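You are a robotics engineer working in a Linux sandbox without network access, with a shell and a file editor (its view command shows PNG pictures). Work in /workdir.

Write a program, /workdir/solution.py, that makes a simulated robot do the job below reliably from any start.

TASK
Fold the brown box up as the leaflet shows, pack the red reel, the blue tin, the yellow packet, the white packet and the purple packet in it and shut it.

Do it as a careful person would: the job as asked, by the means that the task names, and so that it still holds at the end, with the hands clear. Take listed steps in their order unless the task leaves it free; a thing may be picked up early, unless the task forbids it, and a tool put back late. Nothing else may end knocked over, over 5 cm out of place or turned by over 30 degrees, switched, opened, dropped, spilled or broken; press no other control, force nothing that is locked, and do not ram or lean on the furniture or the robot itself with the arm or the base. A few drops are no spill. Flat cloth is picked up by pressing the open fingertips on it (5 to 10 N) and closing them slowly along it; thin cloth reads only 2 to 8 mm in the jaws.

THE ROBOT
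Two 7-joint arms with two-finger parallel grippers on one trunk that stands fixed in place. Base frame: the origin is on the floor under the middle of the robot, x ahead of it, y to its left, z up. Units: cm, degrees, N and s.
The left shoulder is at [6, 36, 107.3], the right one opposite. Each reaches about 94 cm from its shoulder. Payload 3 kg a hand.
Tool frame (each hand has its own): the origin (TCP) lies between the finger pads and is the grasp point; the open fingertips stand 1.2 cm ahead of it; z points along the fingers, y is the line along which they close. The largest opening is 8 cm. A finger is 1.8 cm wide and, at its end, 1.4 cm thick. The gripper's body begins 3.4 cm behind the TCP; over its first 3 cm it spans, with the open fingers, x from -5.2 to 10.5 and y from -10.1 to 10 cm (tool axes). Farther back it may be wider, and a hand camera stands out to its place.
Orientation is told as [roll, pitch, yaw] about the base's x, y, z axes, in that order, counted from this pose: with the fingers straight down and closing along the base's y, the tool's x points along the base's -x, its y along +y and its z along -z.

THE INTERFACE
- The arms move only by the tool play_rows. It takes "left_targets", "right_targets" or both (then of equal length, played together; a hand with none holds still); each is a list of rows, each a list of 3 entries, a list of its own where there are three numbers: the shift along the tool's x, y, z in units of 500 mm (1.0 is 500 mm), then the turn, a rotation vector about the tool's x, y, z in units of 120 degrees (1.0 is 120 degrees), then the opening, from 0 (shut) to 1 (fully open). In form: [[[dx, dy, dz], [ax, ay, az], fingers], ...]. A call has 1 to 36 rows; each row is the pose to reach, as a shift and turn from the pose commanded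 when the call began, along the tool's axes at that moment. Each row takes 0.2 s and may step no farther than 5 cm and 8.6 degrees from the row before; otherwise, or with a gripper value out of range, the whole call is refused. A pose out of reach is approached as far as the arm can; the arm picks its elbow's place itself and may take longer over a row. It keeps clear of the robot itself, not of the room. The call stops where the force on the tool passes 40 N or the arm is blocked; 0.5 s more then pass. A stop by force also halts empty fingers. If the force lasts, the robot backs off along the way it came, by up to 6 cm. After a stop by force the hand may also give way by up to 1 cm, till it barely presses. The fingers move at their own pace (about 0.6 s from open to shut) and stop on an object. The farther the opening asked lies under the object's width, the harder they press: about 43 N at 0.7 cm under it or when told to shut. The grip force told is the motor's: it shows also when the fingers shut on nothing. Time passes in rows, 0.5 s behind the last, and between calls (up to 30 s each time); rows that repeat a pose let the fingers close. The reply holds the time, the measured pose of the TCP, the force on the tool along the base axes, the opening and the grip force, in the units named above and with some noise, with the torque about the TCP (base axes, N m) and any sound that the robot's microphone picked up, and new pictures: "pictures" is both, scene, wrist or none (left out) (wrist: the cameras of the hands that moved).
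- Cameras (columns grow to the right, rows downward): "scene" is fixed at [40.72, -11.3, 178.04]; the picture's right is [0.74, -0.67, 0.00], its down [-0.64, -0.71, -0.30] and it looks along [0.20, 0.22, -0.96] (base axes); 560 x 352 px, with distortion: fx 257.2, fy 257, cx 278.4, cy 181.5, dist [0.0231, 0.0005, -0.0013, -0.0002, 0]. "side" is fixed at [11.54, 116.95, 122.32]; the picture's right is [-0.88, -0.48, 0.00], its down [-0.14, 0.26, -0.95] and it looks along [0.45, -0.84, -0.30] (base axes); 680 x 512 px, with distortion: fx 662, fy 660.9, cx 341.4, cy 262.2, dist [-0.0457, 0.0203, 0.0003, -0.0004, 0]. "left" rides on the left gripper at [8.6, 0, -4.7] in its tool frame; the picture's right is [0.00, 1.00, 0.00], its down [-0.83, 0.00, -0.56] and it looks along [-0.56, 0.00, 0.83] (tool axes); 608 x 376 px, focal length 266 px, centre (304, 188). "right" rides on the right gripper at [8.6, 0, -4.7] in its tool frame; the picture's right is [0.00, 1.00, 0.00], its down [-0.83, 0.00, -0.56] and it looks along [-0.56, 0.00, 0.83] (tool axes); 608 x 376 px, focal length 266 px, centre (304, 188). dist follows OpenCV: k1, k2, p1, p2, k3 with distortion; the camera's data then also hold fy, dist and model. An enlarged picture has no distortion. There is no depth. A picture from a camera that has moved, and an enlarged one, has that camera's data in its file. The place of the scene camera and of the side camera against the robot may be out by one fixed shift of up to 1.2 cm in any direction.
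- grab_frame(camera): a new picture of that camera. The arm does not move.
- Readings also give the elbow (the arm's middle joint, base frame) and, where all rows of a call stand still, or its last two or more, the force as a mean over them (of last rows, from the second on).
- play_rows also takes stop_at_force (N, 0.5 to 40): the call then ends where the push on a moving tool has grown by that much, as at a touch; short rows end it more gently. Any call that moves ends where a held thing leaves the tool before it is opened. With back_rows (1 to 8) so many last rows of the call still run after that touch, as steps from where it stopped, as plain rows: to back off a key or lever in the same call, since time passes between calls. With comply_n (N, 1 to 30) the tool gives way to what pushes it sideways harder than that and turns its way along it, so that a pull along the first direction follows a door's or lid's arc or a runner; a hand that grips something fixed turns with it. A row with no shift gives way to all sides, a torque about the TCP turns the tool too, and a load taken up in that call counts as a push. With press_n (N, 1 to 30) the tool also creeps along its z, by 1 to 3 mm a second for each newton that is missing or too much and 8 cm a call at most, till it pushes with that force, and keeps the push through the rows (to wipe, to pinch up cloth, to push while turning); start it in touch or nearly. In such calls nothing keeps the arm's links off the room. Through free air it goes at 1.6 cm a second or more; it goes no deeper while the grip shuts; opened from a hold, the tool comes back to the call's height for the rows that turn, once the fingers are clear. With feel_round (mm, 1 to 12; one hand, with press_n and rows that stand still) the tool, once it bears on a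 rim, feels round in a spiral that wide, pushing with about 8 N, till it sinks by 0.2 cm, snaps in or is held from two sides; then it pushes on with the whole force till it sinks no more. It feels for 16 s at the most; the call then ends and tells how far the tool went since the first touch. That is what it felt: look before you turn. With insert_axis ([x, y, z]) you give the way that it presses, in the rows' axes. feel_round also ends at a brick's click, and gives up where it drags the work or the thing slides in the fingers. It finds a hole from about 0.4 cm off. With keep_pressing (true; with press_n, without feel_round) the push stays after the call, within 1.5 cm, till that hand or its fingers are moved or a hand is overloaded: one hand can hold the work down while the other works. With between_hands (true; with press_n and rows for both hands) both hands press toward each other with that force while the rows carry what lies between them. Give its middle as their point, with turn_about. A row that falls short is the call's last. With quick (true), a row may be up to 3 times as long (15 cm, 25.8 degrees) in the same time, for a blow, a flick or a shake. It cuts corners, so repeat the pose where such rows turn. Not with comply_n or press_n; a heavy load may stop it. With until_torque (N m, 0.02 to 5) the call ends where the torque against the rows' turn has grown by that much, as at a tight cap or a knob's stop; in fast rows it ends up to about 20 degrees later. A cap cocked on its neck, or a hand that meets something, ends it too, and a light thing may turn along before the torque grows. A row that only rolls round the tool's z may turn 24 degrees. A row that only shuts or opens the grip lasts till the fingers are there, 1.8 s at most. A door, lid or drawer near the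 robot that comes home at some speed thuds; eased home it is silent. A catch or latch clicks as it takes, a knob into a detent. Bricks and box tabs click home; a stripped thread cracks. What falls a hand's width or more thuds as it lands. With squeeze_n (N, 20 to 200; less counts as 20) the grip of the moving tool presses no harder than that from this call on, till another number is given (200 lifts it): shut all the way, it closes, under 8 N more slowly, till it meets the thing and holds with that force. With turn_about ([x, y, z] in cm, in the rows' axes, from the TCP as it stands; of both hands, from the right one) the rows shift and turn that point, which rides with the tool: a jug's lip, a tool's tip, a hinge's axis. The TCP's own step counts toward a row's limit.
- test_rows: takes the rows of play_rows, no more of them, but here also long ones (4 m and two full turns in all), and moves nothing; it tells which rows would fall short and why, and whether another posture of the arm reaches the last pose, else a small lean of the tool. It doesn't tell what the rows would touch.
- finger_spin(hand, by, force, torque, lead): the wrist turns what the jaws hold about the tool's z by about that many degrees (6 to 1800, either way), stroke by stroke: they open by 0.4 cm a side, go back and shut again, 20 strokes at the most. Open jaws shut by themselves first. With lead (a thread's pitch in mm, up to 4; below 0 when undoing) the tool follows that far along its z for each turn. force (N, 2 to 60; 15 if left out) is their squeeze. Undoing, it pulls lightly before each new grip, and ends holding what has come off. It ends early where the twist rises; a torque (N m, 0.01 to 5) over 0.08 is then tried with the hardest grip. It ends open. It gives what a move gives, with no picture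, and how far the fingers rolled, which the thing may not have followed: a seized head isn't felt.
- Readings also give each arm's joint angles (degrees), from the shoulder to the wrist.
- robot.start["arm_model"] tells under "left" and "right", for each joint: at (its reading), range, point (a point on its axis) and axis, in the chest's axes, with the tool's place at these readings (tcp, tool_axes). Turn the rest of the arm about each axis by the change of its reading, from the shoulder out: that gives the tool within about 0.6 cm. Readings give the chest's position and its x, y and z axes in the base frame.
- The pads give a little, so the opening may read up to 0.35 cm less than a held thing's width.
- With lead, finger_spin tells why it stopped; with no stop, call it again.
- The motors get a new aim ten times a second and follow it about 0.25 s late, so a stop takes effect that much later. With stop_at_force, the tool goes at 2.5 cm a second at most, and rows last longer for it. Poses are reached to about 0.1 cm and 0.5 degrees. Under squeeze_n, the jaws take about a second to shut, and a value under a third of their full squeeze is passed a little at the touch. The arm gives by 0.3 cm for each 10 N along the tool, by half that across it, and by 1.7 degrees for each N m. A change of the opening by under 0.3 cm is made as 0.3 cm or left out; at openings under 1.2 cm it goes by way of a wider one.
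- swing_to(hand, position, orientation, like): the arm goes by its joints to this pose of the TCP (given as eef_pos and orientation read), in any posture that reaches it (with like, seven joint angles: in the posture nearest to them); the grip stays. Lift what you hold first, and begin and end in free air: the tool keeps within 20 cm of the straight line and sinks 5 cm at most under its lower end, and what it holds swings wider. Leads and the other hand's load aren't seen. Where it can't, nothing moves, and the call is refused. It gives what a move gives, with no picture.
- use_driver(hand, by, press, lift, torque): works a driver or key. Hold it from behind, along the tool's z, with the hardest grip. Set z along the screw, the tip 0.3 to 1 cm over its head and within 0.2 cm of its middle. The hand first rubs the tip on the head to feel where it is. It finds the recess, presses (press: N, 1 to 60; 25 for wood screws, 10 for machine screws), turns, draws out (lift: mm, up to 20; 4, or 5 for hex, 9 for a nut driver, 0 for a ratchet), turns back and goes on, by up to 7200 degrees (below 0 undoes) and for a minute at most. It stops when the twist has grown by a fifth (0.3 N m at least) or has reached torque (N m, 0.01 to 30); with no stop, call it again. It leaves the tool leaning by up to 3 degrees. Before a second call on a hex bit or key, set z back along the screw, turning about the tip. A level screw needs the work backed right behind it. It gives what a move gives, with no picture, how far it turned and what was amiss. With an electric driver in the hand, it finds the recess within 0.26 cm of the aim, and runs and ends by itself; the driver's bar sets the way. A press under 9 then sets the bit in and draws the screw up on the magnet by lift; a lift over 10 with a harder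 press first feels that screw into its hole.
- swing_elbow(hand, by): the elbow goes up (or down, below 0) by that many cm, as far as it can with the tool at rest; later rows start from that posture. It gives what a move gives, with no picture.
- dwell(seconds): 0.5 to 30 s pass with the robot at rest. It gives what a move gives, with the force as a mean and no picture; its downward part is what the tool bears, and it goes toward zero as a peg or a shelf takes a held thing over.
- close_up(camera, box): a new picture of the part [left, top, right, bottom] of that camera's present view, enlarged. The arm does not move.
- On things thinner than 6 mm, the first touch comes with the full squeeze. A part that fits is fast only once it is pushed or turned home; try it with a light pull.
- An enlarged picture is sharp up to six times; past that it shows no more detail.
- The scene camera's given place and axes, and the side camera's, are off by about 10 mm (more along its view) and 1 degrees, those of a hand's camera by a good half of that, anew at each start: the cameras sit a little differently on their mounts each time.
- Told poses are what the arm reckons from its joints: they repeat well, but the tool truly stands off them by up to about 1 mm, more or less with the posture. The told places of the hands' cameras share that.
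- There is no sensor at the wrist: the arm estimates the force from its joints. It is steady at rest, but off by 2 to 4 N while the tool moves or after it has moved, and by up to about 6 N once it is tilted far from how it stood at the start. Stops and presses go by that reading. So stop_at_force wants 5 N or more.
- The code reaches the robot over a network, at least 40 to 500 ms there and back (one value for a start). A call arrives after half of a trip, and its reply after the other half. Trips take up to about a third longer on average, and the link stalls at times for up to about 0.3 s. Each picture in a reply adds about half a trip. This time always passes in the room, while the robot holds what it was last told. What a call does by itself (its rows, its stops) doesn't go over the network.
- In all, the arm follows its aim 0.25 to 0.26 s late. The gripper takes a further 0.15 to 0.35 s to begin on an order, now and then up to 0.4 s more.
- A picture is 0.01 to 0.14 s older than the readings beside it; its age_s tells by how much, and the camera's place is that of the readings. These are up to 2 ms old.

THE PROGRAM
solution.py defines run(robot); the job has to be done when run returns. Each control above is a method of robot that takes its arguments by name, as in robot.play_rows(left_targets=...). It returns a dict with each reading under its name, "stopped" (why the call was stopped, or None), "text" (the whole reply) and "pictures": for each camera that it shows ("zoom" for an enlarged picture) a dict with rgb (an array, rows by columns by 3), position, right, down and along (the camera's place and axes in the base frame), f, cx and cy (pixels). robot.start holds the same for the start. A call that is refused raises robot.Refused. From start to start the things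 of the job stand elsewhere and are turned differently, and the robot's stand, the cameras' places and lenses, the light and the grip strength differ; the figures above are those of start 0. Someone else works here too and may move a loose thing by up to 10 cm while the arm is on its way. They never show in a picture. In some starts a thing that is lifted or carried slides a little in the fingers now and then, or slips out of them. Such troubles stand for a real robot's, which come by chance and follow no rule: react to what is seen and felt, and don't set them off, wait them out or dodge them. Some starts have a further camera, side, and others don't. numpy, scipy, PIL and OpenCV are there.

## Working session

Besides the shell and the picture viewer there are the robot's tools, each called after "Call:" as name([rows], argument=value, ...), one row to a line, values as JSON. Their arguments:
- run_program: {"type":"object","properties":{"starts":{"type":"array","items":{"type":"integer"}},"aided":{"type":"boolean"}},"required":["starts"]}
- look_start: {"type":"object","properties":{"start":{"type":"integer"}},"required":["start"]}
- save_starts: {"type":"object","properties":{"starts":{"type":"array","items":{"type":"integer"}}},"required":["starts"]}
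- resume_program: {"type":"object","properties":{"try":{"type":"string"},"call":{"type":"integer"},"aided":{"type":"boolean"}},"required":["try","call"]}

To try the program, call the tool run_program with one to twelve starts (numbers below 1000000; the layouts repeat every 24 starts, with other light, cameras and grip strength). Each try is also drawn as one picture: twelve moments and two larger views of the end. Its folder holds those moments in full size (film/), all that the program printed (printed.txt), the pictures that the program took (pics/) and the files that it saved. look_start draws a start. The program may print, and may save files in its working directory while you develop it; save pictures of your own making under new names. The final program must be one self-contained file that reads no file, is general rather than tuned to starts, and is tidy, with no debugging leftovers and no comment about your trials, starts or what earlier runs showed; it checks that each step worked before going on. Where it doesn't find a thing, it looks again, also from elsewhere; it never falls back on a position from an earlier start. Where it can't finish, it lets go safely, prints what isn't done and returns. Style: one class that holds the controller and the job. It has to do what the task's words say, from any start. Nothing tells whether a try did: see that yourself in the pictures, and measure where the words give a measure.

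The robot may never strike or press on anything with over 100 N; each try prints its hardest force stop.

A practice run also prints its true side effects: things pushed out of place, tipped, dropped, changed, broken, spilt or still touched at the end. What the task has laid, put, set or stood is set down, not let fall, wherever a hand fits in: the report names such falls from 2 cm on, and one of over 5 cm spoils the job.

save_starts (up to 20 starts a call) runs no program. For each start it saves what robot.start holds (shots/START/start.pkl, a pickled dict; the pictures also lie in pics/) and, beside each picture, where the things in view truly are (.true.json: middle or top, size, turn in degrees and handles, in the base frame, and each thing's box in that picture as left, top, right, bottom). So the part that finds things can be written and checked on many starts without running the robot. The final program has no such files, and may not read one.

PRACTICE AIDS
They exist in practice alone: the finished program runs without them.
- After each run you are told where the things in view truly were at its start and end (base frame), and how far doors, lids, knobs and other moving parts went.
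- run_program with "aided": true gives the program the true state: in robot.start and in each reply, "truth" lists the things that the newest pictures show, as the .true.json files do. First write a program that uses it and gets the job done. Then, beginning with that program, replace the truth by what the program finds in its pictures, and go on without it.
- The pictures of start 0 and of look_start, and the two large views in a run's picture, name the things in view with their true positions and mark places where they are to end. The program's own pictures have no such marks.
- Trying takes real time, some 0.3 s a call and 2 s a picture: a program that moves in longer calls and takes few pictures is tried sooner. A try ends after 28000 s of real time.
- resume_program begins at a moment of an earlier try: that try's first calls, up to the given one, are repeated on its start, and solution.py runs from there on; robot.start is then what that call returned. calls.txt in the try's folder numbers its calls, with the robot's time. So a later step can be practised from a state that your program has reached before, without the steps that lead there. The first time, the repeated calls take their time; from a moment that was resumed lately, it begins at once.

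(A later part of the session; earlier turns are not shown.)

View /workdir/dev/t.png

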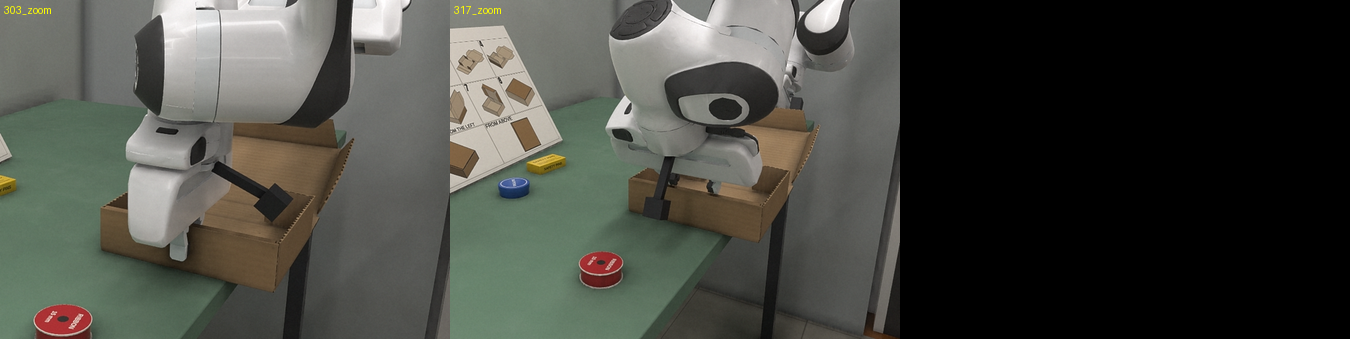

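```bash
cd /workdir && ls && wc -l dev/*.py && cat dev/lib2.py
```

```text
dev
pics
runs
shots
solution.py
start0
   12 dev/dump.py
   29 dev/e1.py
    5 dev/e10.py
   14 dev/e11.py
    4 dev/e12.py
   18 dev/e13.py
    2 dev/e14.py
   18 dev/e15.py
    9 dev/e16.py
    2 dev/e17.py
   12 dev/e2.py
   29 dev/e3.py
   25 dev/e4.py
   30 dev/e5.py
   46 dev/e6.py
   25 dev/e7.py
   21 dev/e8.py
   11 dev/e9.py
   17 dev/geo.py
   92 dev/lib.py
  173 dev/lib2.py
   11 dev/mont.py
   20 dev/ortho.py
   18 dev/outline.py
   32 dev/s1.py
   49 dev/s2.py
   35 dev/s3.py
   30 dev/s4.py
   28 dev/s5.py
   31 dev/s6.py
   16 dev/sum.py
   10 dev/tile.py
  874 total
import numpy as np, cv2, json
from scipy.spatial.transform import Rotation as Rot
np.set_printoptions(suppress=True,linewidth=200)
DOWN=np.diag([-1.,1.,-1.]); X,Y,Z=np.eye(3)
def print(*a,**k):
    with open('log.txt','a') as f: f.write(' '.join(str(x) for x in a)+'\n')
def V(*a): return np.array(a,float)
def unit(a): return np.asarray(a,float)/np.linalg.norm(a)
def rot(axis,deg): return Rot.from_rotvec(unit(axis)*np.radians(deg)).as_matrix()
def sin(a): return np.sin(np.radians(a))
def cos(a): return np.cos(np.radians(a))
def aim(cam,lean=None,deg=0):
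    """fingers down, camera toward cam; the wrist leans toward lean"""
    x=unit(cam); R=np.column_stack([x,np.cross(-Z,x),-Z])
    return R if not deg else rot(np.cross(Z,lean),deg)@R
MID={'left':-76.,'right':75.}
def split(h,R):
    u=-R[:,2]; ax=np.cross(Z,u); n=np.linalg.norm(ax); sw=ax/n*np.arctan2(n,u[2]) if n>1e-9 else np.zeros(3)
    T=Rot.from_rotvec(-sw).as_matrix()@R@DOWN; yaw=np.degrees(np.arctan2(T[1,0],T[0,0]))
    return np.r_[np.degrees(sw[:2]),(yaw-MID[h]+180)%360-180+MID[h]]
def join(o): return Rot.from_rotvec([o[0],o[1],0],degrees=True).as_matrix()@rot(Z,o[2])@DOWN
class Trouble(Exception): pass
def boxes(w):
    B=[(-2.2,2.2,-10.1,10.1,-6,-3.4),(-3.1,3.1,-10.1,10.1,-10,-6),(-5.2,-3,-1.3,1.3,-8.5,-4.5),(7.3,10.6,-1.4,1.4,-8.5,-5.2),(3,7.3,-.6,.6,-10.3,-7.3),(-4.2,4.2,-8.8,4.2,-15,-10),(-1,1,4,10,-12.5,-10),(-4.5,4.5,-4.5,4.5,-25,-15)]
    for k in(1,-1): B+=[(-.9,.9,*sorted((k*w/2,k*(w/2+1.18))),-.8,1.2),(-1.05,1.05,*sorted((k*w/2,k*(w/2+2.6))),-3.4,-.8)]
    return np.array(B).reshape(-1,3,2)
_G=np.array([(a,b,c) for a in(0,.5,1) for b in np.linspace(0,1,7) for c in(0,.5,1)])
def cloud(w):
    B=boxes(w); return (B[:,None,:,0]+_G[None]*(B[:,None,:,1]-B[:,None,:,0])).reshape(-1,3)
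def gap(a,b):
    out=[]
    for (p,R,w),(q,S,v) in((a,b),(b,a)):
        P=(cloud(w)@R.T+p-q)@S; B=boxes(v); D=np.maximum(B[None,:,:,0]-P[:,None],P[:,None]-B[None,:,:,1])
        out.append((np.linalg.norm(np.maximum(D,0),axis=2)+np.minimum(D.max(2),0)).min())
    return min(out)
MODEL={'left': {'at': [1.87, -3.38, 1.23, 128.09, 0.06, 55.29, 3.04], 'range': [[-164.0, 164.0], [-99.0, 99.0], [-164.0, 164.0], [6.0, 174.0], [-164.0, 164.0], [-33.0, 179.0], [-209.0, 119.0]], 'point': [[6.0, 36.0, 0.0], [6.0, 36.0, 0.0], [4.14, 36.06, 31.55], [12.36, 35.61, 32.03], [48.57, 33.67, 16.94], [48.57, 33.67, 16.94], [57.36, 33.21, 6.24]], 'axis': [[0.0, 0.0, -1.0], [0.0327, 0.9995, 0.0], [0.0589, -0.0019, -0.9983], [0.0541, 0.9985, 0.0013], [-0.8208, 0.0437, 0.5695], [0.0534, 0.9986, 0.0003], [0.0, -0.0003, 1.0]], 'tcp': [57.36, 33.21, -3.76], 'tool_axes': [[-1.0, 0.0004, 0.0], [0.0004, 1.0, 0.0003], [0.0, 0.0003, -1.0]]}, 'right': {'at': [31.5, -15.4, 9.08, 134.57, 2.76, 60.64, 38.91], 'range': [[-164.0, 164.0], [-99.0, 99.0], [-164.0, 164.0], [6.0, 174.0], [-164.0, 164.0], [-33.0, 179.0], [-209.0, 119.0]], 'point': [[6.0, -36.0, 0.0], [6.0, -36.0, 0.0], [-1.16, -40.38, 30.47], [4.86, -35.17, 32.63], [33.81, -11.3, 21.01], [33.81, -11.3, 21.01], [40.66, -5.77, 10.31]], 'axis': [[0.0, 0.0, 1.0], [-0.5224, 0.8527, 0.0], [-0.2265, -0.1388, 0.9641], [-0.6456, 0.7626, -0.0419], [0.6785, 0.5475, -0.4897], [-0.6279, 0.7783, 0.0001], [0.0004, 0.0005, -1.0]], 'tcp': [40.66, -5.77, 0.31], 'tool_axes': [[-1.0, 0.0003, -0.0004], [0.0003, 1.0, 0.0005], [0.0004, 0.0005, -1.0]]}}
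def fk(h,q):
    m=MODEL[h]; R=np.eye(3); t=V(0,0,107.3); P=[]; A=[]
    for a,p,dq in zip(m['axis'],np.array(m['point']),np.asarray(q)-m['at']):
        P.append(R@p+t); A.append(R@a); S=rot(a,dq); t=t+R@(p-S@p); R=R@S
    return R@m['tcp']+t,R@np.array(m['tool_axes']).T,np.array(P),np.array(A)
def swivel(h,P):
    u=unit(P[4]-P[1]); side=unit(np.cross(Z,u)); e=P[3]-P[1]
    return np.degrees(np.arctan2(e@side,e@np.cross(u,side)))*(1 if h=='left' else -1)
def ik(h,p,R,sw,q0):
    from scipy.optimize import least_squares
    def f(q):
        a,S,P,_=fk(h,q); return np.r_[a-p,Rot.from_matrix(S@R.T).as_rotvec(degrees=True)*.5,(swivel(h,P)-sw)*.1]
    lo,hi=np.array(MODEL[h]['range']).T
    r=least_squares(f,np.clip(q0,lo+6,hi-6),bounds=(lo+5,hi-5),max_nfev=40); return r.x,r.fun
class Dev:
    def __init__(s,robot):
        s.r=robot; s.last=robot.start; s.cmd={}; s.T={}; s.n=0; s.cams={}; s.seen={}
        for h in('left','right'): s.sync(h); s.cmd[h][2]=s.last[h+'_width']
        s.table=74.0; s.upd(robot.start); s.tr('start'); s.boxtruth()
    def upd(s,r):
        for t in r.get('truth') or []: s.T[t['name']]=t
    def meas(s,h):
        return np.array(s.last[h+'_eef_pos']),Rot.from_euler('xyz',s.last[h+'_orientation'],degrees=True).as_matrix()@DOWN
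    def sync(s,h):
        p,R=s.meas(h); s.cmd[h]=[p,R,s.cmd[h][2] if h in s.cmd else 8.]
    def F(s,h): return s.B.T@np.array(s.last[h+'_contact_force'])
    def ang(s,n): return s.T['brown box '+n]['now']
    def tr(s,tag='',cam='scene'):
        r=s.r.grab_frame(camera=cam); s.n+=1; s.upd(r); s.cams[cam]=r['pictures'][cam]
        L=r.get('truth') or []
        ab=lambda n:''.join(w[0] if w in('left','right') else w[:2].title() for w in n[10:].split())
        b=s.T.get('brown box',{})
        print(f'#{s.n} {tag}:',b.get('centre'),b.get('yaw'),b.get('tilt'),' '.join(f"{ab(t['name'])}={t['now']:.0f}" for t in sorted(L,key=lambda t:t['name']) if 'now' in t and abs(t['now']-s.seen.get(t['name'],0))>.9))
        s.seen.update({t['name']:t['now'] for t in L if 'now' in t and abs(t['now']-s.seen.get(t['name'],0))>.9})
        s.fresh=L
        return r
    PIV={'right side':(10.15,0),'left side':(-10.15,0),'front wall':(0,-8.65),'back wall':(0,8.65)}
    def boxtruth(s):
        b=s.T['brown box']; c=V(*b['centre'][:2]); yaws=[]
        for t in s.fresh:
            k=t['name'][10:]
            if k in s.PIV:
                d=V(*t['pivot'][:2])-c; q=s.PIV[k]; a=np.degrees(np.arctan2(d[1],d[0])-np.arctan2(q[1],q[0])); yaws.append((a-b['yaw']+180)%360-180)
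        s.yaw=b['yaw']+(np.clip(np.mean(yaws),-.5,.5) if yaws else 0)
        s.c=V(*c,s.table); s.B=rot(Z,s.yaw)
    def W(s,p): return s.c+s.B@np.asarray(p,float)
    def L(s,p): return s.B.T@(np.asarray(p)-s.c)
    def P(s,p,R,w=None,at=(0,0,1.2)):
        """box-frame pose of the tool point at -> base-frame waypoint"""
        return s.W(np.asarray(p,float)-R@np.asarray(at,float)),s.B@R,w
    def pt(s,h,at=(0,0,1.2)):
        p,R=s.meas(h); return s.L(p+R@np.asarray(at,float))
    def play(s,left=None,right=None,step=3.0,turn=7.0,hold=0,touch=False,**kw):
        paths={h:w for h,w in(('left',left),('right',right)) if w}
        n=max(len(w) for w in paths.values())
        cur={h:tuple(s.cmd[h]) for h in paths}; rows={h:[] for h in paths}
        for i in range(n):
            tg={h:tuple(c if a is None else a for a,c in zip(w[min(i,len(w)-1)],cur[h])) for h,w in paths.items()}
            o={h:(split(h,cur[h][1]),split(h,tg[h][1])) for h in paths}
            k=max(1,*(int(np.ceil(max(np.linalg.norm(tg[h][0]-cur[h][0])/step,np.linalg.norm(o[h][1]-o[h][0])/turn)-1e-6)) for h in paths))
            fs=[j/k for j in range(1,k+1)]
            D=max(np.linalg.norm(tg[h][0]-cur[h][0]) for h in paths)
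            if i==n-1 and D/k>1.0:
                left_=[0.]
                for g in(.25,.55,1.0,1.6,2.4):
                    if g<D/k and left_[-1]+g<D-.3: left_.append(left_[-1]+g)
                f0=1-left_[-1]/D; k0=int(np.ceil(k*f0-1e-6))
                fs=[f0*j/k0 for j in range(1,k0)]+[1-l/D for l in left_[::-1]]
            for h in paths:
                for f in fs:
                    rows[h].append((cur[h][0]+f*(tg[h][0]-cur[h][0]),join(o[h][0]+f*(o[h][1]-o[h][0])),cur[h][2]+f*(tg[h][2]-cur[h][2])))
                cur[h]=tg[h]
        for h in paths: rows[h]+=[rows[h][-1]]*hold
        N=len(next(iter(rows.values())))
        at=lambda h,i:rows[h][i] if h in rows else tuple(s.cmd[h])
        g=min((gap(at('left',i),at('right',i)),i) for i in range(N))
        if g[0]<1.5: print(f'  #{s.n+1} hands {g[0]:.1f} apart in row {g[1]} of {N}')
        if g[0]<0: raise Trouble('hands would meet')
        for a in range(0,N,36):
            args={}
            for h in paths:
                p0,R0,_=s.cmd[h]
                args[h+'_targets']=[[(R0.T@(p-p0)/50).tolist(),(Rot.from_matrix(R0.T@R).as_rotvec(degrees=True)/120).tolist(),float(np.clip(w/8,0,1))] for p,R,w in rows[h][a:a+36]]
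            r=s.r.play_rows(**args,**kw); s.last=r; s.n+=1; s.upd(r)
            for h in paths: s.cmd[h]=list(rows[h][a:a+36][-1])
            extra=[l for l in r['text'].split('\n') if l.strip() and not l.startswith(("t:",'left_','right_','chest','left joints','right joints','stops so far'))]
            if extra: print(f'  #{s.n} !',' | '.join(extra)[:260])
            short='out of reach' in r['text']
            if r['stopped'] or short or 'press_n' in kw or 'comply_n' in kw:
                for h in paths: s.sync(h)
                if r['stopped'] and 'held thing' in r['text'] and not short:
                    for h in paths: s.cmd[h][2]=s.last[h+'_width']
                    return s.play(**{h:[rows[h][-1]] for h in paths},step=step,turn=turn,hold=hold,**kw)
                if short or (r['stopped'] and not touch): raise Trouble('blocked')
                if r['stopped']: break
        return r
    def go(s,h,*w,**kw): return s.play(**{h:list(w)},**kw)
    def up(s,h,z=12,w=None):
        p=s.cmd[h][0].copy(); p[2]=max(p[2],s.table+z); return p,None,w
    def over(s,pose,z=12):
        p=pose[0].copy(); p[2]=s.table+z; return p,pose[1],pose[2]
    def transit(s,left=None,right=None,z=12,wide=13):
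        W={}
        for h,q,k in(('left',left,1),('right',right,-1)):
            if q is None: continue
            a=s.up(h,z); b=s.over(q,max(z,q[0][2]-s.table)); mid=(a[0]+b[0])/2
            mid[1]=k*max(k*mid[1],min(k*mid[1]+wide,k*s.c[1]+17))
            W[h]=[a,(mid,join((split(h,s.cmd[h][1])+split(h,q[1]))/2),None),b]
        for h in W:
            if s.sw(h)<-10: s.go(h,W[h][0]); s.elbow(h)
        s.play(**W,step=4,turn=8)
        for h in W:
            if not 12<s.sw(h)<55 or s.last[h+'_joint angles'][1]<0: s.elbow(h)
        s.play(**{h:[q] for h,q in(('left',left),('right',right)) if q is not None})
    def sw(s,h): return swivel(h,fk(h,s.last[h+'_joint angles'])[2])
    def elbow(s,h,sw=30):
        p,R=s.meas(h); q0=np.array(s.last[h+'_joint angles']); best=None
        for g in(q0*[0,0,0,1,0,1,1]+[-40,40,70,0,-45,0,0],):
            q,e=ik(h,p,R,sw,g); c=np.abs(e).max()*200+np.abs(q-q0).max()
            if best is None or c<best[0]: best=c,q
        t=s.last['t']; r=s.r.swing_to(hand=h,position=p.tolist(),orientation=s.last[h+'_orientation'],like=best[1].tolist()); s.n+=1; s.last=r; s.sync(h)
        print(f'  #{s.n} elbow {h} {q0} -> {best[1].round()} got',r[h+'_joint angles'],f"sw {s.sw(h):.0f} in {r['t']-t:.1f}s",r['stopped'])
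    def st(s,h,tag='',at=(0,0,1.2)):
        p,R=s.meas(h)
        print(f'  #{s.n} {tag} {h[0]} at',s.pt(h,at).round(2),'err',(s.B.T@(p-s.cmd[h][0])).round(2),'F',s.F(h).round(1),'w',s.last[h+'_width'],f'sw {s.sw(h):.0f}')
    def zoom(s,cam,p,size):
        if cam not in s.cams: s.cams[cam]=s.r.grab_frame(camera=cam)['pictures'][cam]; s.n+=1
        c=s.cams[cam]
        d=np.asarray(p)-c['position']; z=d@c['along']; u=c['cx']+c['f']*(d@c['right'])/z; v=c['cy']+c['f']*(d@c['down'])/z
        H,Wd=c['rgb'].shape[:2]; a=size*c['f']/z/2; b=a*H/Wd
        s.n+=1
        return s.r.close_up(camera=cam,box=[max(0,u-a),max(0,v-b),min(Wd,u+a),min(H,v+b)])
def run(robot):
    d=Dev(robot)
    try: main(d)
    except Trouble as e:
        print('TROUBLE',e); d.st('left'); d.st('right'); d.tr('trouble'); d.zoom('side',d.W([0,0,8]),70)
```

```bash
cd /workdir && cat dev/s1.py dev/s2.py dev/s3.py
```

```text
C=(-.9,0,1.2)
class Flap:
    """hinge through h (box frame), panel pointing along out when flat"""
    def __init__(s,d,h,out,r,lean=35): s.d,s.h,s.out,s.r,s.lean=d,V(*h),out,r,lean
    def at(s,th,off=None,r=None,w=8,lean=None):
        e=cos(th)*s.out+sin(th)*Z; n=sin(th)*s.out-cos(th)*Z; lean=s.lean if lean is None else lean
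        if off is None: off=.8*np.tan(np.radians(np.clip(90-lean-th,0,60)))
        return s.d.P(s.h+(r or s.r)*e+(.15+off)*n,aim(s.out,s.out,lean),w,C)
    def arc(s,a,b,**k): return [s.at(t,**k) for t in np.linspace(a,b,int(abs(b-a)/8)+2)[1:]]
def press(d,h,p,R,depth,w=8):
    d.go(h,d.P(V(*p[:2],.3-depth),R,w),step=.4,hold=1)
def reverse_far(d):
    RH=aim(-X); hp=d.P((-12,0,.3),RH,8); f=Flap(d,(-10.15,0,.15),X,24.8)
    q=f.at(0,1.4,27)
    d.play([d.up('left'),d.over(q),q,f.at(0,1.4)],[d.up('right'),d.over(hp),d.over(hp,2.2)])
    press(d,'right',(-12,0),RH,.7); d.st('right')
    for a,b in((0,25),(25,50)):
        d.go('left',*f.arc(a,b),step=1.5,hold=1); d.st('left',b,C); d.st('right'); d.tr()
    d.zoom('side',d.W([0,5,8]),70)
    d.go('left',*f.arc(50,0),f.at(0,1.6),f.at(0,1.6,27),step=1.5)
    d.play([d.over(q)],[d.over(hp,2.2),d.over(hp)]); d.tr('pre'); d.boxtruth()
def side(d,push,hold,sx,t0):
    out=sx*X; RH=aim(-out); f=Flap(d,(10.15*sx,0,.15),out,4.5)
    hp=d.P(-3*out+.3*Z,RH,8)
    if t0: a=d.P(17*out+1.2*Z,aim(out,out,35),8,C); b=d.P(14.6*out+1.2*Z,aim(out,out,35),8,C)
    else: a=f.at(0,1.4,7); b=f.at(0,1.4)
    d.play(**{push:[d.up(push),d.over(a),d.over(a,4),a],hold:[d.up(hold),d.over(hp),d.over(hp,2.2)]})
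    press(d,hold,-3*out,RH,1.0); d.st(hold)
    d.go(push,b,*f.arc(t0,141),step=.7,hold=1); d.st(push,141,C); d.st(hold); d.tr()
    d.r.dwell(seconds=5); d.n+=1
    d.go(push,*f.arc(141,65),step=1.2)
    d.play(**{push:[f.at(65,r=7),d.over(f.at(65,r=7))],hold:[d.over(hp,2.2),d.over(hp)]}); d.tr('off'); d.boxtruth()
def ears(d,push,hold,sy,phi=144,y=7.0):
    t=sy*Y; RH=aim(-X*(1 if hold=='right' else -1)); hp=d.P(-y*t+.3*Z,RH,8)
    d.transit(**{hold:d.over(hp,2.2),push:d.P(16*t-8*X+10*Z,aim(t,t,25),4.5)})
    press(d,hold,-y*t,RH,.8); d.st(hold)
    for sx in(-1,1):
        out=sx*X; s=80; u=cos(s)*out+sin(s)*Z; m=-sin(s)*out+cos(s)*Z
        R=rot(np.cross(Z,out),90-s)@aim(t,t,25); k=np.sign(R[:,1]@m); h=10.15*out+8.31*t+.15*Z
        def E(f,w=4.5,r=3.4,up=3.5,off=0):
            th=1.18*np.clip((100-f)/20,0,1)
            return d.P(h+up*u+r*(cos(f)*t+sin(f)*m)+(.15+off)*(sin(f)*t-cos(f)*m),R,w,(-.9,k*(w/2+th),1.2))
        a=E(0,off=1.2)
        d.go(push,d.over(a,10),a)
        d.go(push,*[E(f) for f in range(0,61,15)],step=.9); d.st(push,60)
        d.go(push,*[E(f) for f in (75,90,102)],step=.9); d.st(push,100); d.tr()
        def pinch(f): return E(f,3.4*sin(f)+.15*abs(cos(f))+.15)
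        for f in(112,128): d.go(push,pinch(f),step=.4,hold=1)
        e=pinch(phi); d.go(push,e,step=.3,hold=2); d.st(push,'pinch'); d.tr()
        if sx>0: d.zoom('side',d.W(h+2*Z),30)
        d.r.dwell(seconds=4); d.n+=1
        d.go(push,pinch(128),pinch(112),step=.4,hold=1); d.go(push,E(102),E(85),E(65),E(65,up=7),d.over(E(65),10),step=1.2); d.tr('ear')
    return hp
def front(d,push='left',hold='right',x=0.):
    t=-Y; R0=aim(X); k=np.sign(R0[:,1]@Y); h=V(x,-8.65,.15)
    def G(p,roll=0,w=8,th=1.18): return d.P(p,aim(X,t,roll),w,(0,k*(w/2+th),1.2))
    d.go(push,d.P((5,-20,10),aim(t,t,25))); d.transit(**{push:G(V(x,-20.8,1))})
    d.go(push,G(V(x,-20.5,-.12)),step=.3,hold=1); d.st(push,'down',(0,k*5.18,1.2)); F0=d.F(push)
    for y in(-19.4,-19.15,-19,-18.85):
        d.go(push,G(V(x,y,-.12)),step=.3,hold=1); d.st(push,y,(0,k*5.18,1.2))
        if (d.F(push)-F0)@t>11: break
    r0=-y-8.65
    def A(a):
        r=np.interp(a,[0,30,65],[r0,r0+.1,10.0]); off=np.interp(a,[0,30,50,65,90],[.27,.3,.5,.3,.15])
        return G(h+r*(cos(a)*t+sin(a)*Z)+off*(sin(a)*t-cos(a)*Z),np.interp(a,[10,60],[0,25]))
    for a,b in((0,12),(12,40),(40,90)):
        d.go(push,*[A(v) for v in np.linspace(a,b,7)[1:]],step=.4 if b<20 else 1,hold=1); d.st(push,b,(0,k*5.18,1.2)); d.tr()
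        if d.ang('front wall')<b/3: raise Trouble('slipped')
    def Bp(f,r=3.8):
        e=cos(f)*Z+sin(f)*Y; n=-cos(f)*Y+sin(f)*Z
        return h+5.31*Z+.67*(cos(f/2)*Z+sin(f/2)*Y)+r*e+.15*n
    def Bq(f): return G(Bp(f),np.interp(f,[60,110],[25,0]),8,1.18*np.clip((105-f)/30,0,1))
    d.go(push,*[Bq(f) for f in range(0,61,10)],step=.7,hold=1); d.st(push,60); d.tr(); d.zoom('side',d.W([0,-5,7]),45)
    p=d.cmd[hold][0]; d.go(hold,(p+1.5*Z,None,None),(p+8*Z,None,None),(p+10*Z+d.B@Y*10,None,None)); d.tr('alone')
    d.go(push,*[Bq(f) for f in range(70,101,10)],step=.6,hold=1); d.st(push,100); d.tr(); d.zoom('side',d.W([0,-5,4]),35)
    d.go(push,*[Bq(f) for f in range(110,141,10)],step=.6,hold=1); d.st(push,140); d.tr(); d.zoom('side',d.W([0,-5,4]),35)
    yi=Bp(140)[1]
    for w in(5.5,3.8,2.4,1.5,.6):
        yo=np.interp(w,[3.8,5.5],[-8.8,yi-5.5]); d.go(push,d.P((x,yo+w/2,2.6),R0,w),step=.5,hold=2); d.st(push,w); d.tr()
    d.zoom('side',d.W([0,-5,4]),35)
    d.go(push,(None,None,3),hold=3); d.go(push,d.up(push)); d.tr('free'); d.zoom('side',d.W([0,0,4]),45)
def drag(d,c,yaw,pl=V(-3,-12,.3),pr=V(-6,18,.3)):
    RL,RR=aim(-Y),aim(Y)
    d.transit(d.over(d.P(pl,RL,0),2.3),d.over(d.P(pr,RR,0),2.3))
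    dn=V(0,0,-.4)
    d.play([d.P(pl+dn,RL)],[d.P(pr+dn,RR)],step=.4,hold=1)
    c0,y0=d.c.copy(),d.yaw; yaw=y0+(yaw-y0+180)%360-180; A=[];B=[]
    for f in np.linspace(0,1.08,6)[1:]:
        d.c=c0+f*(V(*c,74)-c0); d.B=rot(Z,y0+f*(yaw-y0)); A.append(d.P(pl+dn,RL)); B.append(d.P(pr+dn,RR))
    d.play(A,B,step=.8,hold=1)
    d.play([d.up('left')],[d.up('right')]); d.tr('dragged'); d.boxtruth()
def front(d,push='left',hold='right',x=0.):
    t=-Y; h=V(x,-8.65,.15); RH=aim(-X); hp=d.P((0,8.3,.3),RH,8)
    f=Flap(d,(12.4,-8.65,.15),t,10.0); a=f.at(0,1.3,13)
    d.transit(**{push:d.over(a,5),hold:d.over(hp,2.2)}); press(d,hold,(0,8.3),RH,.8); d.st(hold)
    d.go(push,a,f.at(0,1.3),*f.arc(0,75),step=1,hold=3); d.st(push,75,C); d.tr()
    d.go(push,*f.arc(75,40),f.at(25,r=14),step=1.5); d.tr('rest')
    R0=aim(X); k=np.sign(R0[:,1]@Y)
    def G(p,roll=0,w=8,th=1.18): return d.P(p,aim(X,t,roll),w,(0,k*(w/2+th),1.2))
    def A(a,r=10,w=0): return G(h+r*(cos(a)*t+sin(a)*Z)+np.interp(a,[20,50,65],[.8,.5,.15])*(sin(a)*t-cos(a)*Z),25,w)
    d.transit(**{push:A(15,14)})
    d.go(push,*[A(v) for v in range(20,86,5)],step=1); d.st(push,85,(0,k*1.18,1.2)); d.tr()
    d.go(push,A(80,w=8),step=.5,hold=2); d.go(push,A(90,w=8),step=.6,hold=1); d.tr()
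    def Bp(f,r=3.8):
        e=cos(f)*Z+sin(f)*Y; n=-cos(f)*Y+sin(f)*Z
        return h+5.31*Z+.67*(cos(f/2)*Z+sin(f/2)*Y)+r*e+.15*n
    def Bq(f): return G(Bp(f),np.interp(f,[60,110],[25,0]),8,1.18*np.clip((105-f)/30,0,1))
    d.go(push,*[Bq(f) for f in range(0,61,10)],step=.7,hold=1); d.st(push,60); d.tr(); d.zoom('side',d.W([0,-5,7]),45)
    p=d.cmd[hold][0]; d.go(hold,(p+1.5*Z,None,None),(p+6*Z+d.B@Y*2,None,None),(p+10*Z+d.B@Y*12,None,None)); d.tr('alone')
    d.go(push,*[Bq(f) for f in range(70,101,10)],step=.6,hold=1); d.st(push,100); d.tr(); d.zoom('side',d.W([0,-5,4]),35)
    d.go(push,*[Bq(f) for f in range(110,141,10)],step=.6,hold=1); d.st(push,140); d.tr(); d.zoom('side',d.W([0,-5,4]),35)
    yi=Bp(140)[1]
    for w in(5.5,3.8,2.4,1.5,.6):
        yo=np.interp(w,[3.8,5.5],[-8.8,yi-5.5]); d.go(push,d.P((x,yo+w/2,2.6),R0,w),step=.5,hold=2); d.st(push,w); d.tr()
    d.zoom('side',d.W([0,-5,4]),35)
    d.go(push,(None,None,3),hold=3); d.go(push,d.up(push)); d.tr('free'); d.zoom('side',d.W([0,0,4]),45)
```

```bash
cd /workdir && cat dev/s4.py dev/e15.py dev/s5.py dev/s6.py dev/e17.py; cat dev/last.sh; ls $(sh dev/last.sh)
```

```text
def front(d,push='left',hold='right',x=0.):
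    t=-Y; h=V(x,-8.65,.15); RH=aim(-X); hp=d.P((0,10,.3),RH,8)
    f=Flap(d,(12.4,-8.65,.15),t,10.0); a=f.at(0,1.3,13)
    d.transit(**{push:d.over(a,5),hold:d.over(hp,2.2)}); press(d,hold,(0,10),RH,.9); d.st(hold)
    d.go(push,a,f.at(0,1.3),*f.arc(0,75),step=1,hold=3)
    d.go(push,*f.arc(75,40),f.at(25,r=14),step=1.5); d.tr('rest')
    R0=aim(X); k=np.sign(R0[:,1]@Y)
    def dirn(a): return cos(a)*t+sin(a)*Z
    def G(t1,ph,roll,w,r=4.5,off=0):
        e=dirn(t1+ph); n=dirn(t1+ph-90); yh=cos(roll)*Y+sin(roll)*Z
        p=h+5.31*dirn(t1)+.67*dirn(t1+np.clip(ph-13,ph/2,90))+r*e+(.15+off)*n-1.18*(yh if yh@n<0 else e)
        if w is None: w=p[1]+8.8+(90-t1)*.06
        return d.P(p,aim(X,t,roll),w,(0,k*w/2,1.2))
    pad=lambda:(0,k*d.last[push+'_width']/2,1.2)
    d.transit(**{push:G(20,0,25,0,8,.6)})
    d.go(push,G(20,0,25,0,4.5,.6),*[G(v,0,25,0,4.5,np.interp(v,[20,60],[.6,0])) for v in range(25,76,10)],G(85,0,25,5.5),step=1); d.st(push,85,pad()); d.tr()
    T1=lambda ph:np.interp(ph,[0,35,80,110,140,180],[90,92,79,79,85,90]); RO=lambda ph:np.interp(ph,[95,125],[25,0])
    def seg(a,b,w,**k):
        d.go(push,*[G(T1(v),v,RO(v),w) for v in np.linspace(a,b,int((b-a)/8)+2)],step=.6,hold=1); d.st(push,b,pad()); d.tr()
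    def to(t1,ph,roll=25,w=5.5,r=4.5,**k): d.go(push,G(t1,ph,roll,w,r),step=.5,hold=2); d.st(push,(t1,ph),pad()); d.tr()
    d.go(push,*[G(92,v,25,5.5) for v in range(0,91,10)],step=.7); to(91,100)
    d.r.dwell(seconds=4); d.n+=1; d.tr()
    to(86,85); to(80,75); to(72,65); d.zoom('side',d.W([0,-5,5]),35)
    to(72,80); to(72,95); to(75,110); d.zoom('side',d.W([0,-5,5]),35)
    p=d.cmd[hold][0]; d.go(hold,(p+1.5*Z,None,None),(p+6*Z+d.B@Y*2,None,None),(p+10*Z+d.B@Y*12,None,None)); d.tr('alone')
    to(80,118,12); to(82,125,0); d.zoom('side',d.W([0,-5,4]),35)
    for a,b in((125,140),(140,155),(155,170)): seg(a,b,None)
    d.zoom('side',d.W([0,-5,4]),35)
    d.go(push,d.P((x,-8.32,2.3),R0,.5),step=.5,hold=3); d.st(push,'pinch'); d.tr(); print(d.last['text'][-300:])
    d.go(push,(None,None,3),hold=3); d.go(push,d.up(push)); d.tr('free'); d.zoom('side',d.W([0,0,4]),45)
def main(d):
    R0=aim(X); push='left'
    d.go(push,d.P((0,-7.9,2.0),R0,1.9),step=.3,hold=2); d.st(push); d.tr()
    d.go(push,d.P((0,-7.8,1.4),R0,2.1),step=.3,hold=2); d.st(push); d.tr()
    def pr(dy,w,hold=5):
        d.go(push,(d.cmd[push][0]+d.B@Y*dy,None,w),step=.15,hold=hold,press_n=29); d.st(push,(dy,w)); d.tr()
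    def at(y,z,w,hold=3):
        d.go(push,d.P((0,y,z),R0,w),step=.25,hold=hold); d.st(push,(y,z,w)); d.tr()
    at(-7.7,.2,2.8); at(-7.5,-.1,2.8)
    d.r.dwell(seconds=3); d.n+=1
    at(-7.5,1.7,2.8); at(-7.8,1.7,2.0); at(-8.1,1.7,1.4); at(-8.1,.8,1.4); at(-8.1,.2,1.4); at(-8.0,-.2,1.4); at(-8.3,-.2,0,6)
    d.zoom('side',d.W([8,-8,4]),14)
    d.go(push,(None,None,3),hold=4); d.tr('open')
    if d.ang('wall top')+d.ang('inner wall')<172: raise Trouble('not latched')
    d.sync(push); d.go(push,d.up(push)); d.sync(push); d.tr('free'); d.zoom('side',d.W([0,0,4]),40); d.boxtruth()
    crease(d,'right','left',-1,9.7,23.8,4.5,115,4,-1,'left lid wing')
    crease(d,'left','right',1,9.7,23.8,4.5,115,4,0,'right lid wing')
    flap(d,'right','left',125)
def crease(d,push,hold,sx,hx,y,wide,top,w,hl,name):
    """sx=-1: far flap (see-saw), +1: near flap (overhang)"""
    out=sx*X; RH=aim(-out); f=Flap(d,(hx*sx,y,.15),out,wide-.8); hp=V(hl,y,.3)
    if sx<0:
        t0=np.degrees(np.arcsin(1.6/(wide-.8))); b=f.at(t0,w=w); a=(b[0]+d.B@out*2.5,b[1],w)
        sp=V(hx+wide-1.8,y,.3)
        d.transit(**{push:d.over(a,4),hold:d.over(d.P(sp,RH,w),2.2)})
        d.play(**{hold:[d.P(sp-1.45*Z,RH,w)],push:[a]},step=.5,hold=1); d.tr('seesaw')
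        d.go(push,b,step=.6,hold=1); d.zoom('side',d.W([0,y,4]),50)
        d.go(hold,d.P(sp+1.0*Z,RH,w),d.P(hp+2.2*Z,RH,w),step=1.2); d.tr('rest on finger')
    else:
        t0=0; a=f.at(0,1.4,wide+1.7,w); b=f.at(0,1.4,w=w)
        d.transit(**{push:d.over(a,4),hold:d.over(d.P(hp,RH,w),2.2)})
    press(d,hold,hp,RH,.9,w); d.st(hold); d.tr('held')
    d.go(push,*([a] if sx>0 else []),b,*f.arc(t0,top,w=w),step=.7,hold=1); d.st(push,top,C); d.st(hold); d.tr()
    d.r.dwell(seconds=4); d.n+=1
    e=top*.5-8
    d.go(push,*f.arc(top,e,w=w),step=1.2)
    d.play(**{push:[f.at(e,r=wide+2,w=w),d.over(f.at(e,r=wide+2,w=w))],hold:[d.over(d.P(hp,RH,w),2.2),d.over(d.P(hp,RH,w))]}); d.tr('off'); d.boxtruth()
def flap(d,push,hold,top):
    f=Flap(d,(7.3,30.25,.15),Y,3.75); a=f.at(0,1.4,6.3,0); RH=aim(-Y); hp=V(-1,23.5,.3)
    d.transit(**{push:d.over(a,4),hold:d.over(d.P(hp,RH,8),2.2)})
    press(d,hold,hp,RH,.9); d.st(hold)
    d.go(push,a,f.at(0,1.4,w=0),*f.arc(0,top,w=0),step=.7,hold=1); d.st(push,top,C); d.st(hold); d.tr()
    d.r.dwell(seconds=4); d.n+=1; e=top*.5-8
    d.go(push,*f.arc(top,e,w=0),step=1.2)
    d.play(**{push:[f.at(e,r=6.5,w=0),d.over(f.at(e,r=6.5,w=0))],hold:[d.over(d.P(hp,RH,8),2.2),d.over(d.P(hp,RH,8))]}); d.tr('off'); d.boxtruth()
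    d.zoom('side',d.W([0,12,4]),55)
def back(d,push='right',hold='left'):
    f=Flap(d,(7.3,8.65,.15),Y,20.8); a=f.at(0,1.4,23.6,0); R0=aim(X)
    d.transit(**{push:d.over(a,4),hold:d.P((0,-8.32,7),R0,3)})
    d.go(hold,d.P((0,-8.32,1.8),R0,3),d.P((0,-8.25,-.1),R0,3),step=.4,hold=2); d.go(hold,d.P((0,-8.32,2),R0,3),step=.5); d.go(hold,(None,None,0),hold=4); d.st(hold)
    d.go(push,a,f.at(0,1.4,w=0),*f.arc(0,30,w=0),step=1); d.tr()
    d.go(push,*f.arc(30,103,w=0),step=1.5,hold=1); d.st(push,'up',C); d.tr(); d.zoom('side',d.W([0,5,10]),55)
    d.r.dwell(seconds=5); d.n+=1
    d.go(push,*f.arc(103,42,w=0),f.at(42,r=25,w=0),step=2); d.go(hold,(None,None,4),hold=3); d.sync(hold)
    d.play([d.up('left')],[d.up('right',25)]); d.tr('back rests'); d.boxtruth()
def shut(d,push='right',hold='left'):
    t=-Y; RH=aim(t,t,35); rho=30; R=aim(-X,Y,rho); k=np.sign(R[:,1]@t)
    def dirn(a): return cos(a)*Y+sin(a)*Z
    def Lid(t1,lam,r,off=0):
        e=dirn(t1+lam); n=dirn(t1+lam-90); yh=cos(rho)*t+sin(rho)*Z
        p=V(0,8.65,.15)+5.3*dirn(t1)+r*e+(.15+off)*n-1.18*(yh if yh@n<0 else e)
        return d.P(p,R,8,(0,k*4,1.2))
    def H(y,z): return d.P((0,y,z),RH,5,(.9,0,1.2))
    def Hc(y,z): return d.P((0,y,z),RH,5,C)
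    d.transit(**{hold:H(-8.5,7)}); d.go(hold,H(-8.5,5.0),step=.4,hold=1); d.st(hold,'hold',(.9,0,1.2))
    t0=d.ang('back wall')-8
    d.transit(**{push:Lid(t0,0,19,1)},z=24); d.go(push,Lid(t0,0,15.2,1),*[Lid(v,0,15.2) for v in np.linspace(t0,90,5)],Lid(90,10,15.2),Lid(90,20,15.2),step=1.5,hold=1); d.tr(20)
    d.go(push,Lid(90,30,14),Lid(90,42,11.5),step=1,hold=1); d.st(push); d.tr(42); d.zoom('side',d.W([0,0,9]),40)
    d.go(hold,H(-8.5,6.2),H(-13,7),step=.8)
    d.go(push,Lid(90,55,9),Lid(90,70,8.2),step=.7,hold=1); d.st(push); d.tr(70); d.zoom('side',d.W([0,0,7]),35)
    d.go(hold,Hc(-11,8.3),Hc(-7,8.3),step=.6,hold=1); d.st(hold); d.tr('flap')
    d.play(**{hold:[Hc(-7.35,7.4)],push:[Lid(90,78,8.05)]},step=.3,hold=1); d.tr(78); d.zoom('side',d.W([0,0,7]),35)
    d.go(hold,Hc(-11,9),step=.6)
    d.go(push,Lid(90,84,8),Lid(90,90,8),Lid(90,90,8,-.6),step=.3,hold=2); d.st(push); d.tr(90)
    d.go(hold,H(-6,9),H(-6,5.1),step=.5,hold=2); d.st(hold); d.tr('home'); d.r.dwell(seconds=6); d.n+=1
    d.play([d.up('left',14)],[d.up('right',16)],step=1); d.tr('off'); d.zoom('side',d.W([0,0,7]),35)
    d.r.dwell(seconds=30); d.n+=1; d.tr('30 s')
def main(d):
    back(d); shut(d)
#!/bin/bash
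ls -d /workdir/runs/*/ | sort -V | tail -1
calls.txt
film
film.png
log.txt
pics
printed.txt
solution.py
```

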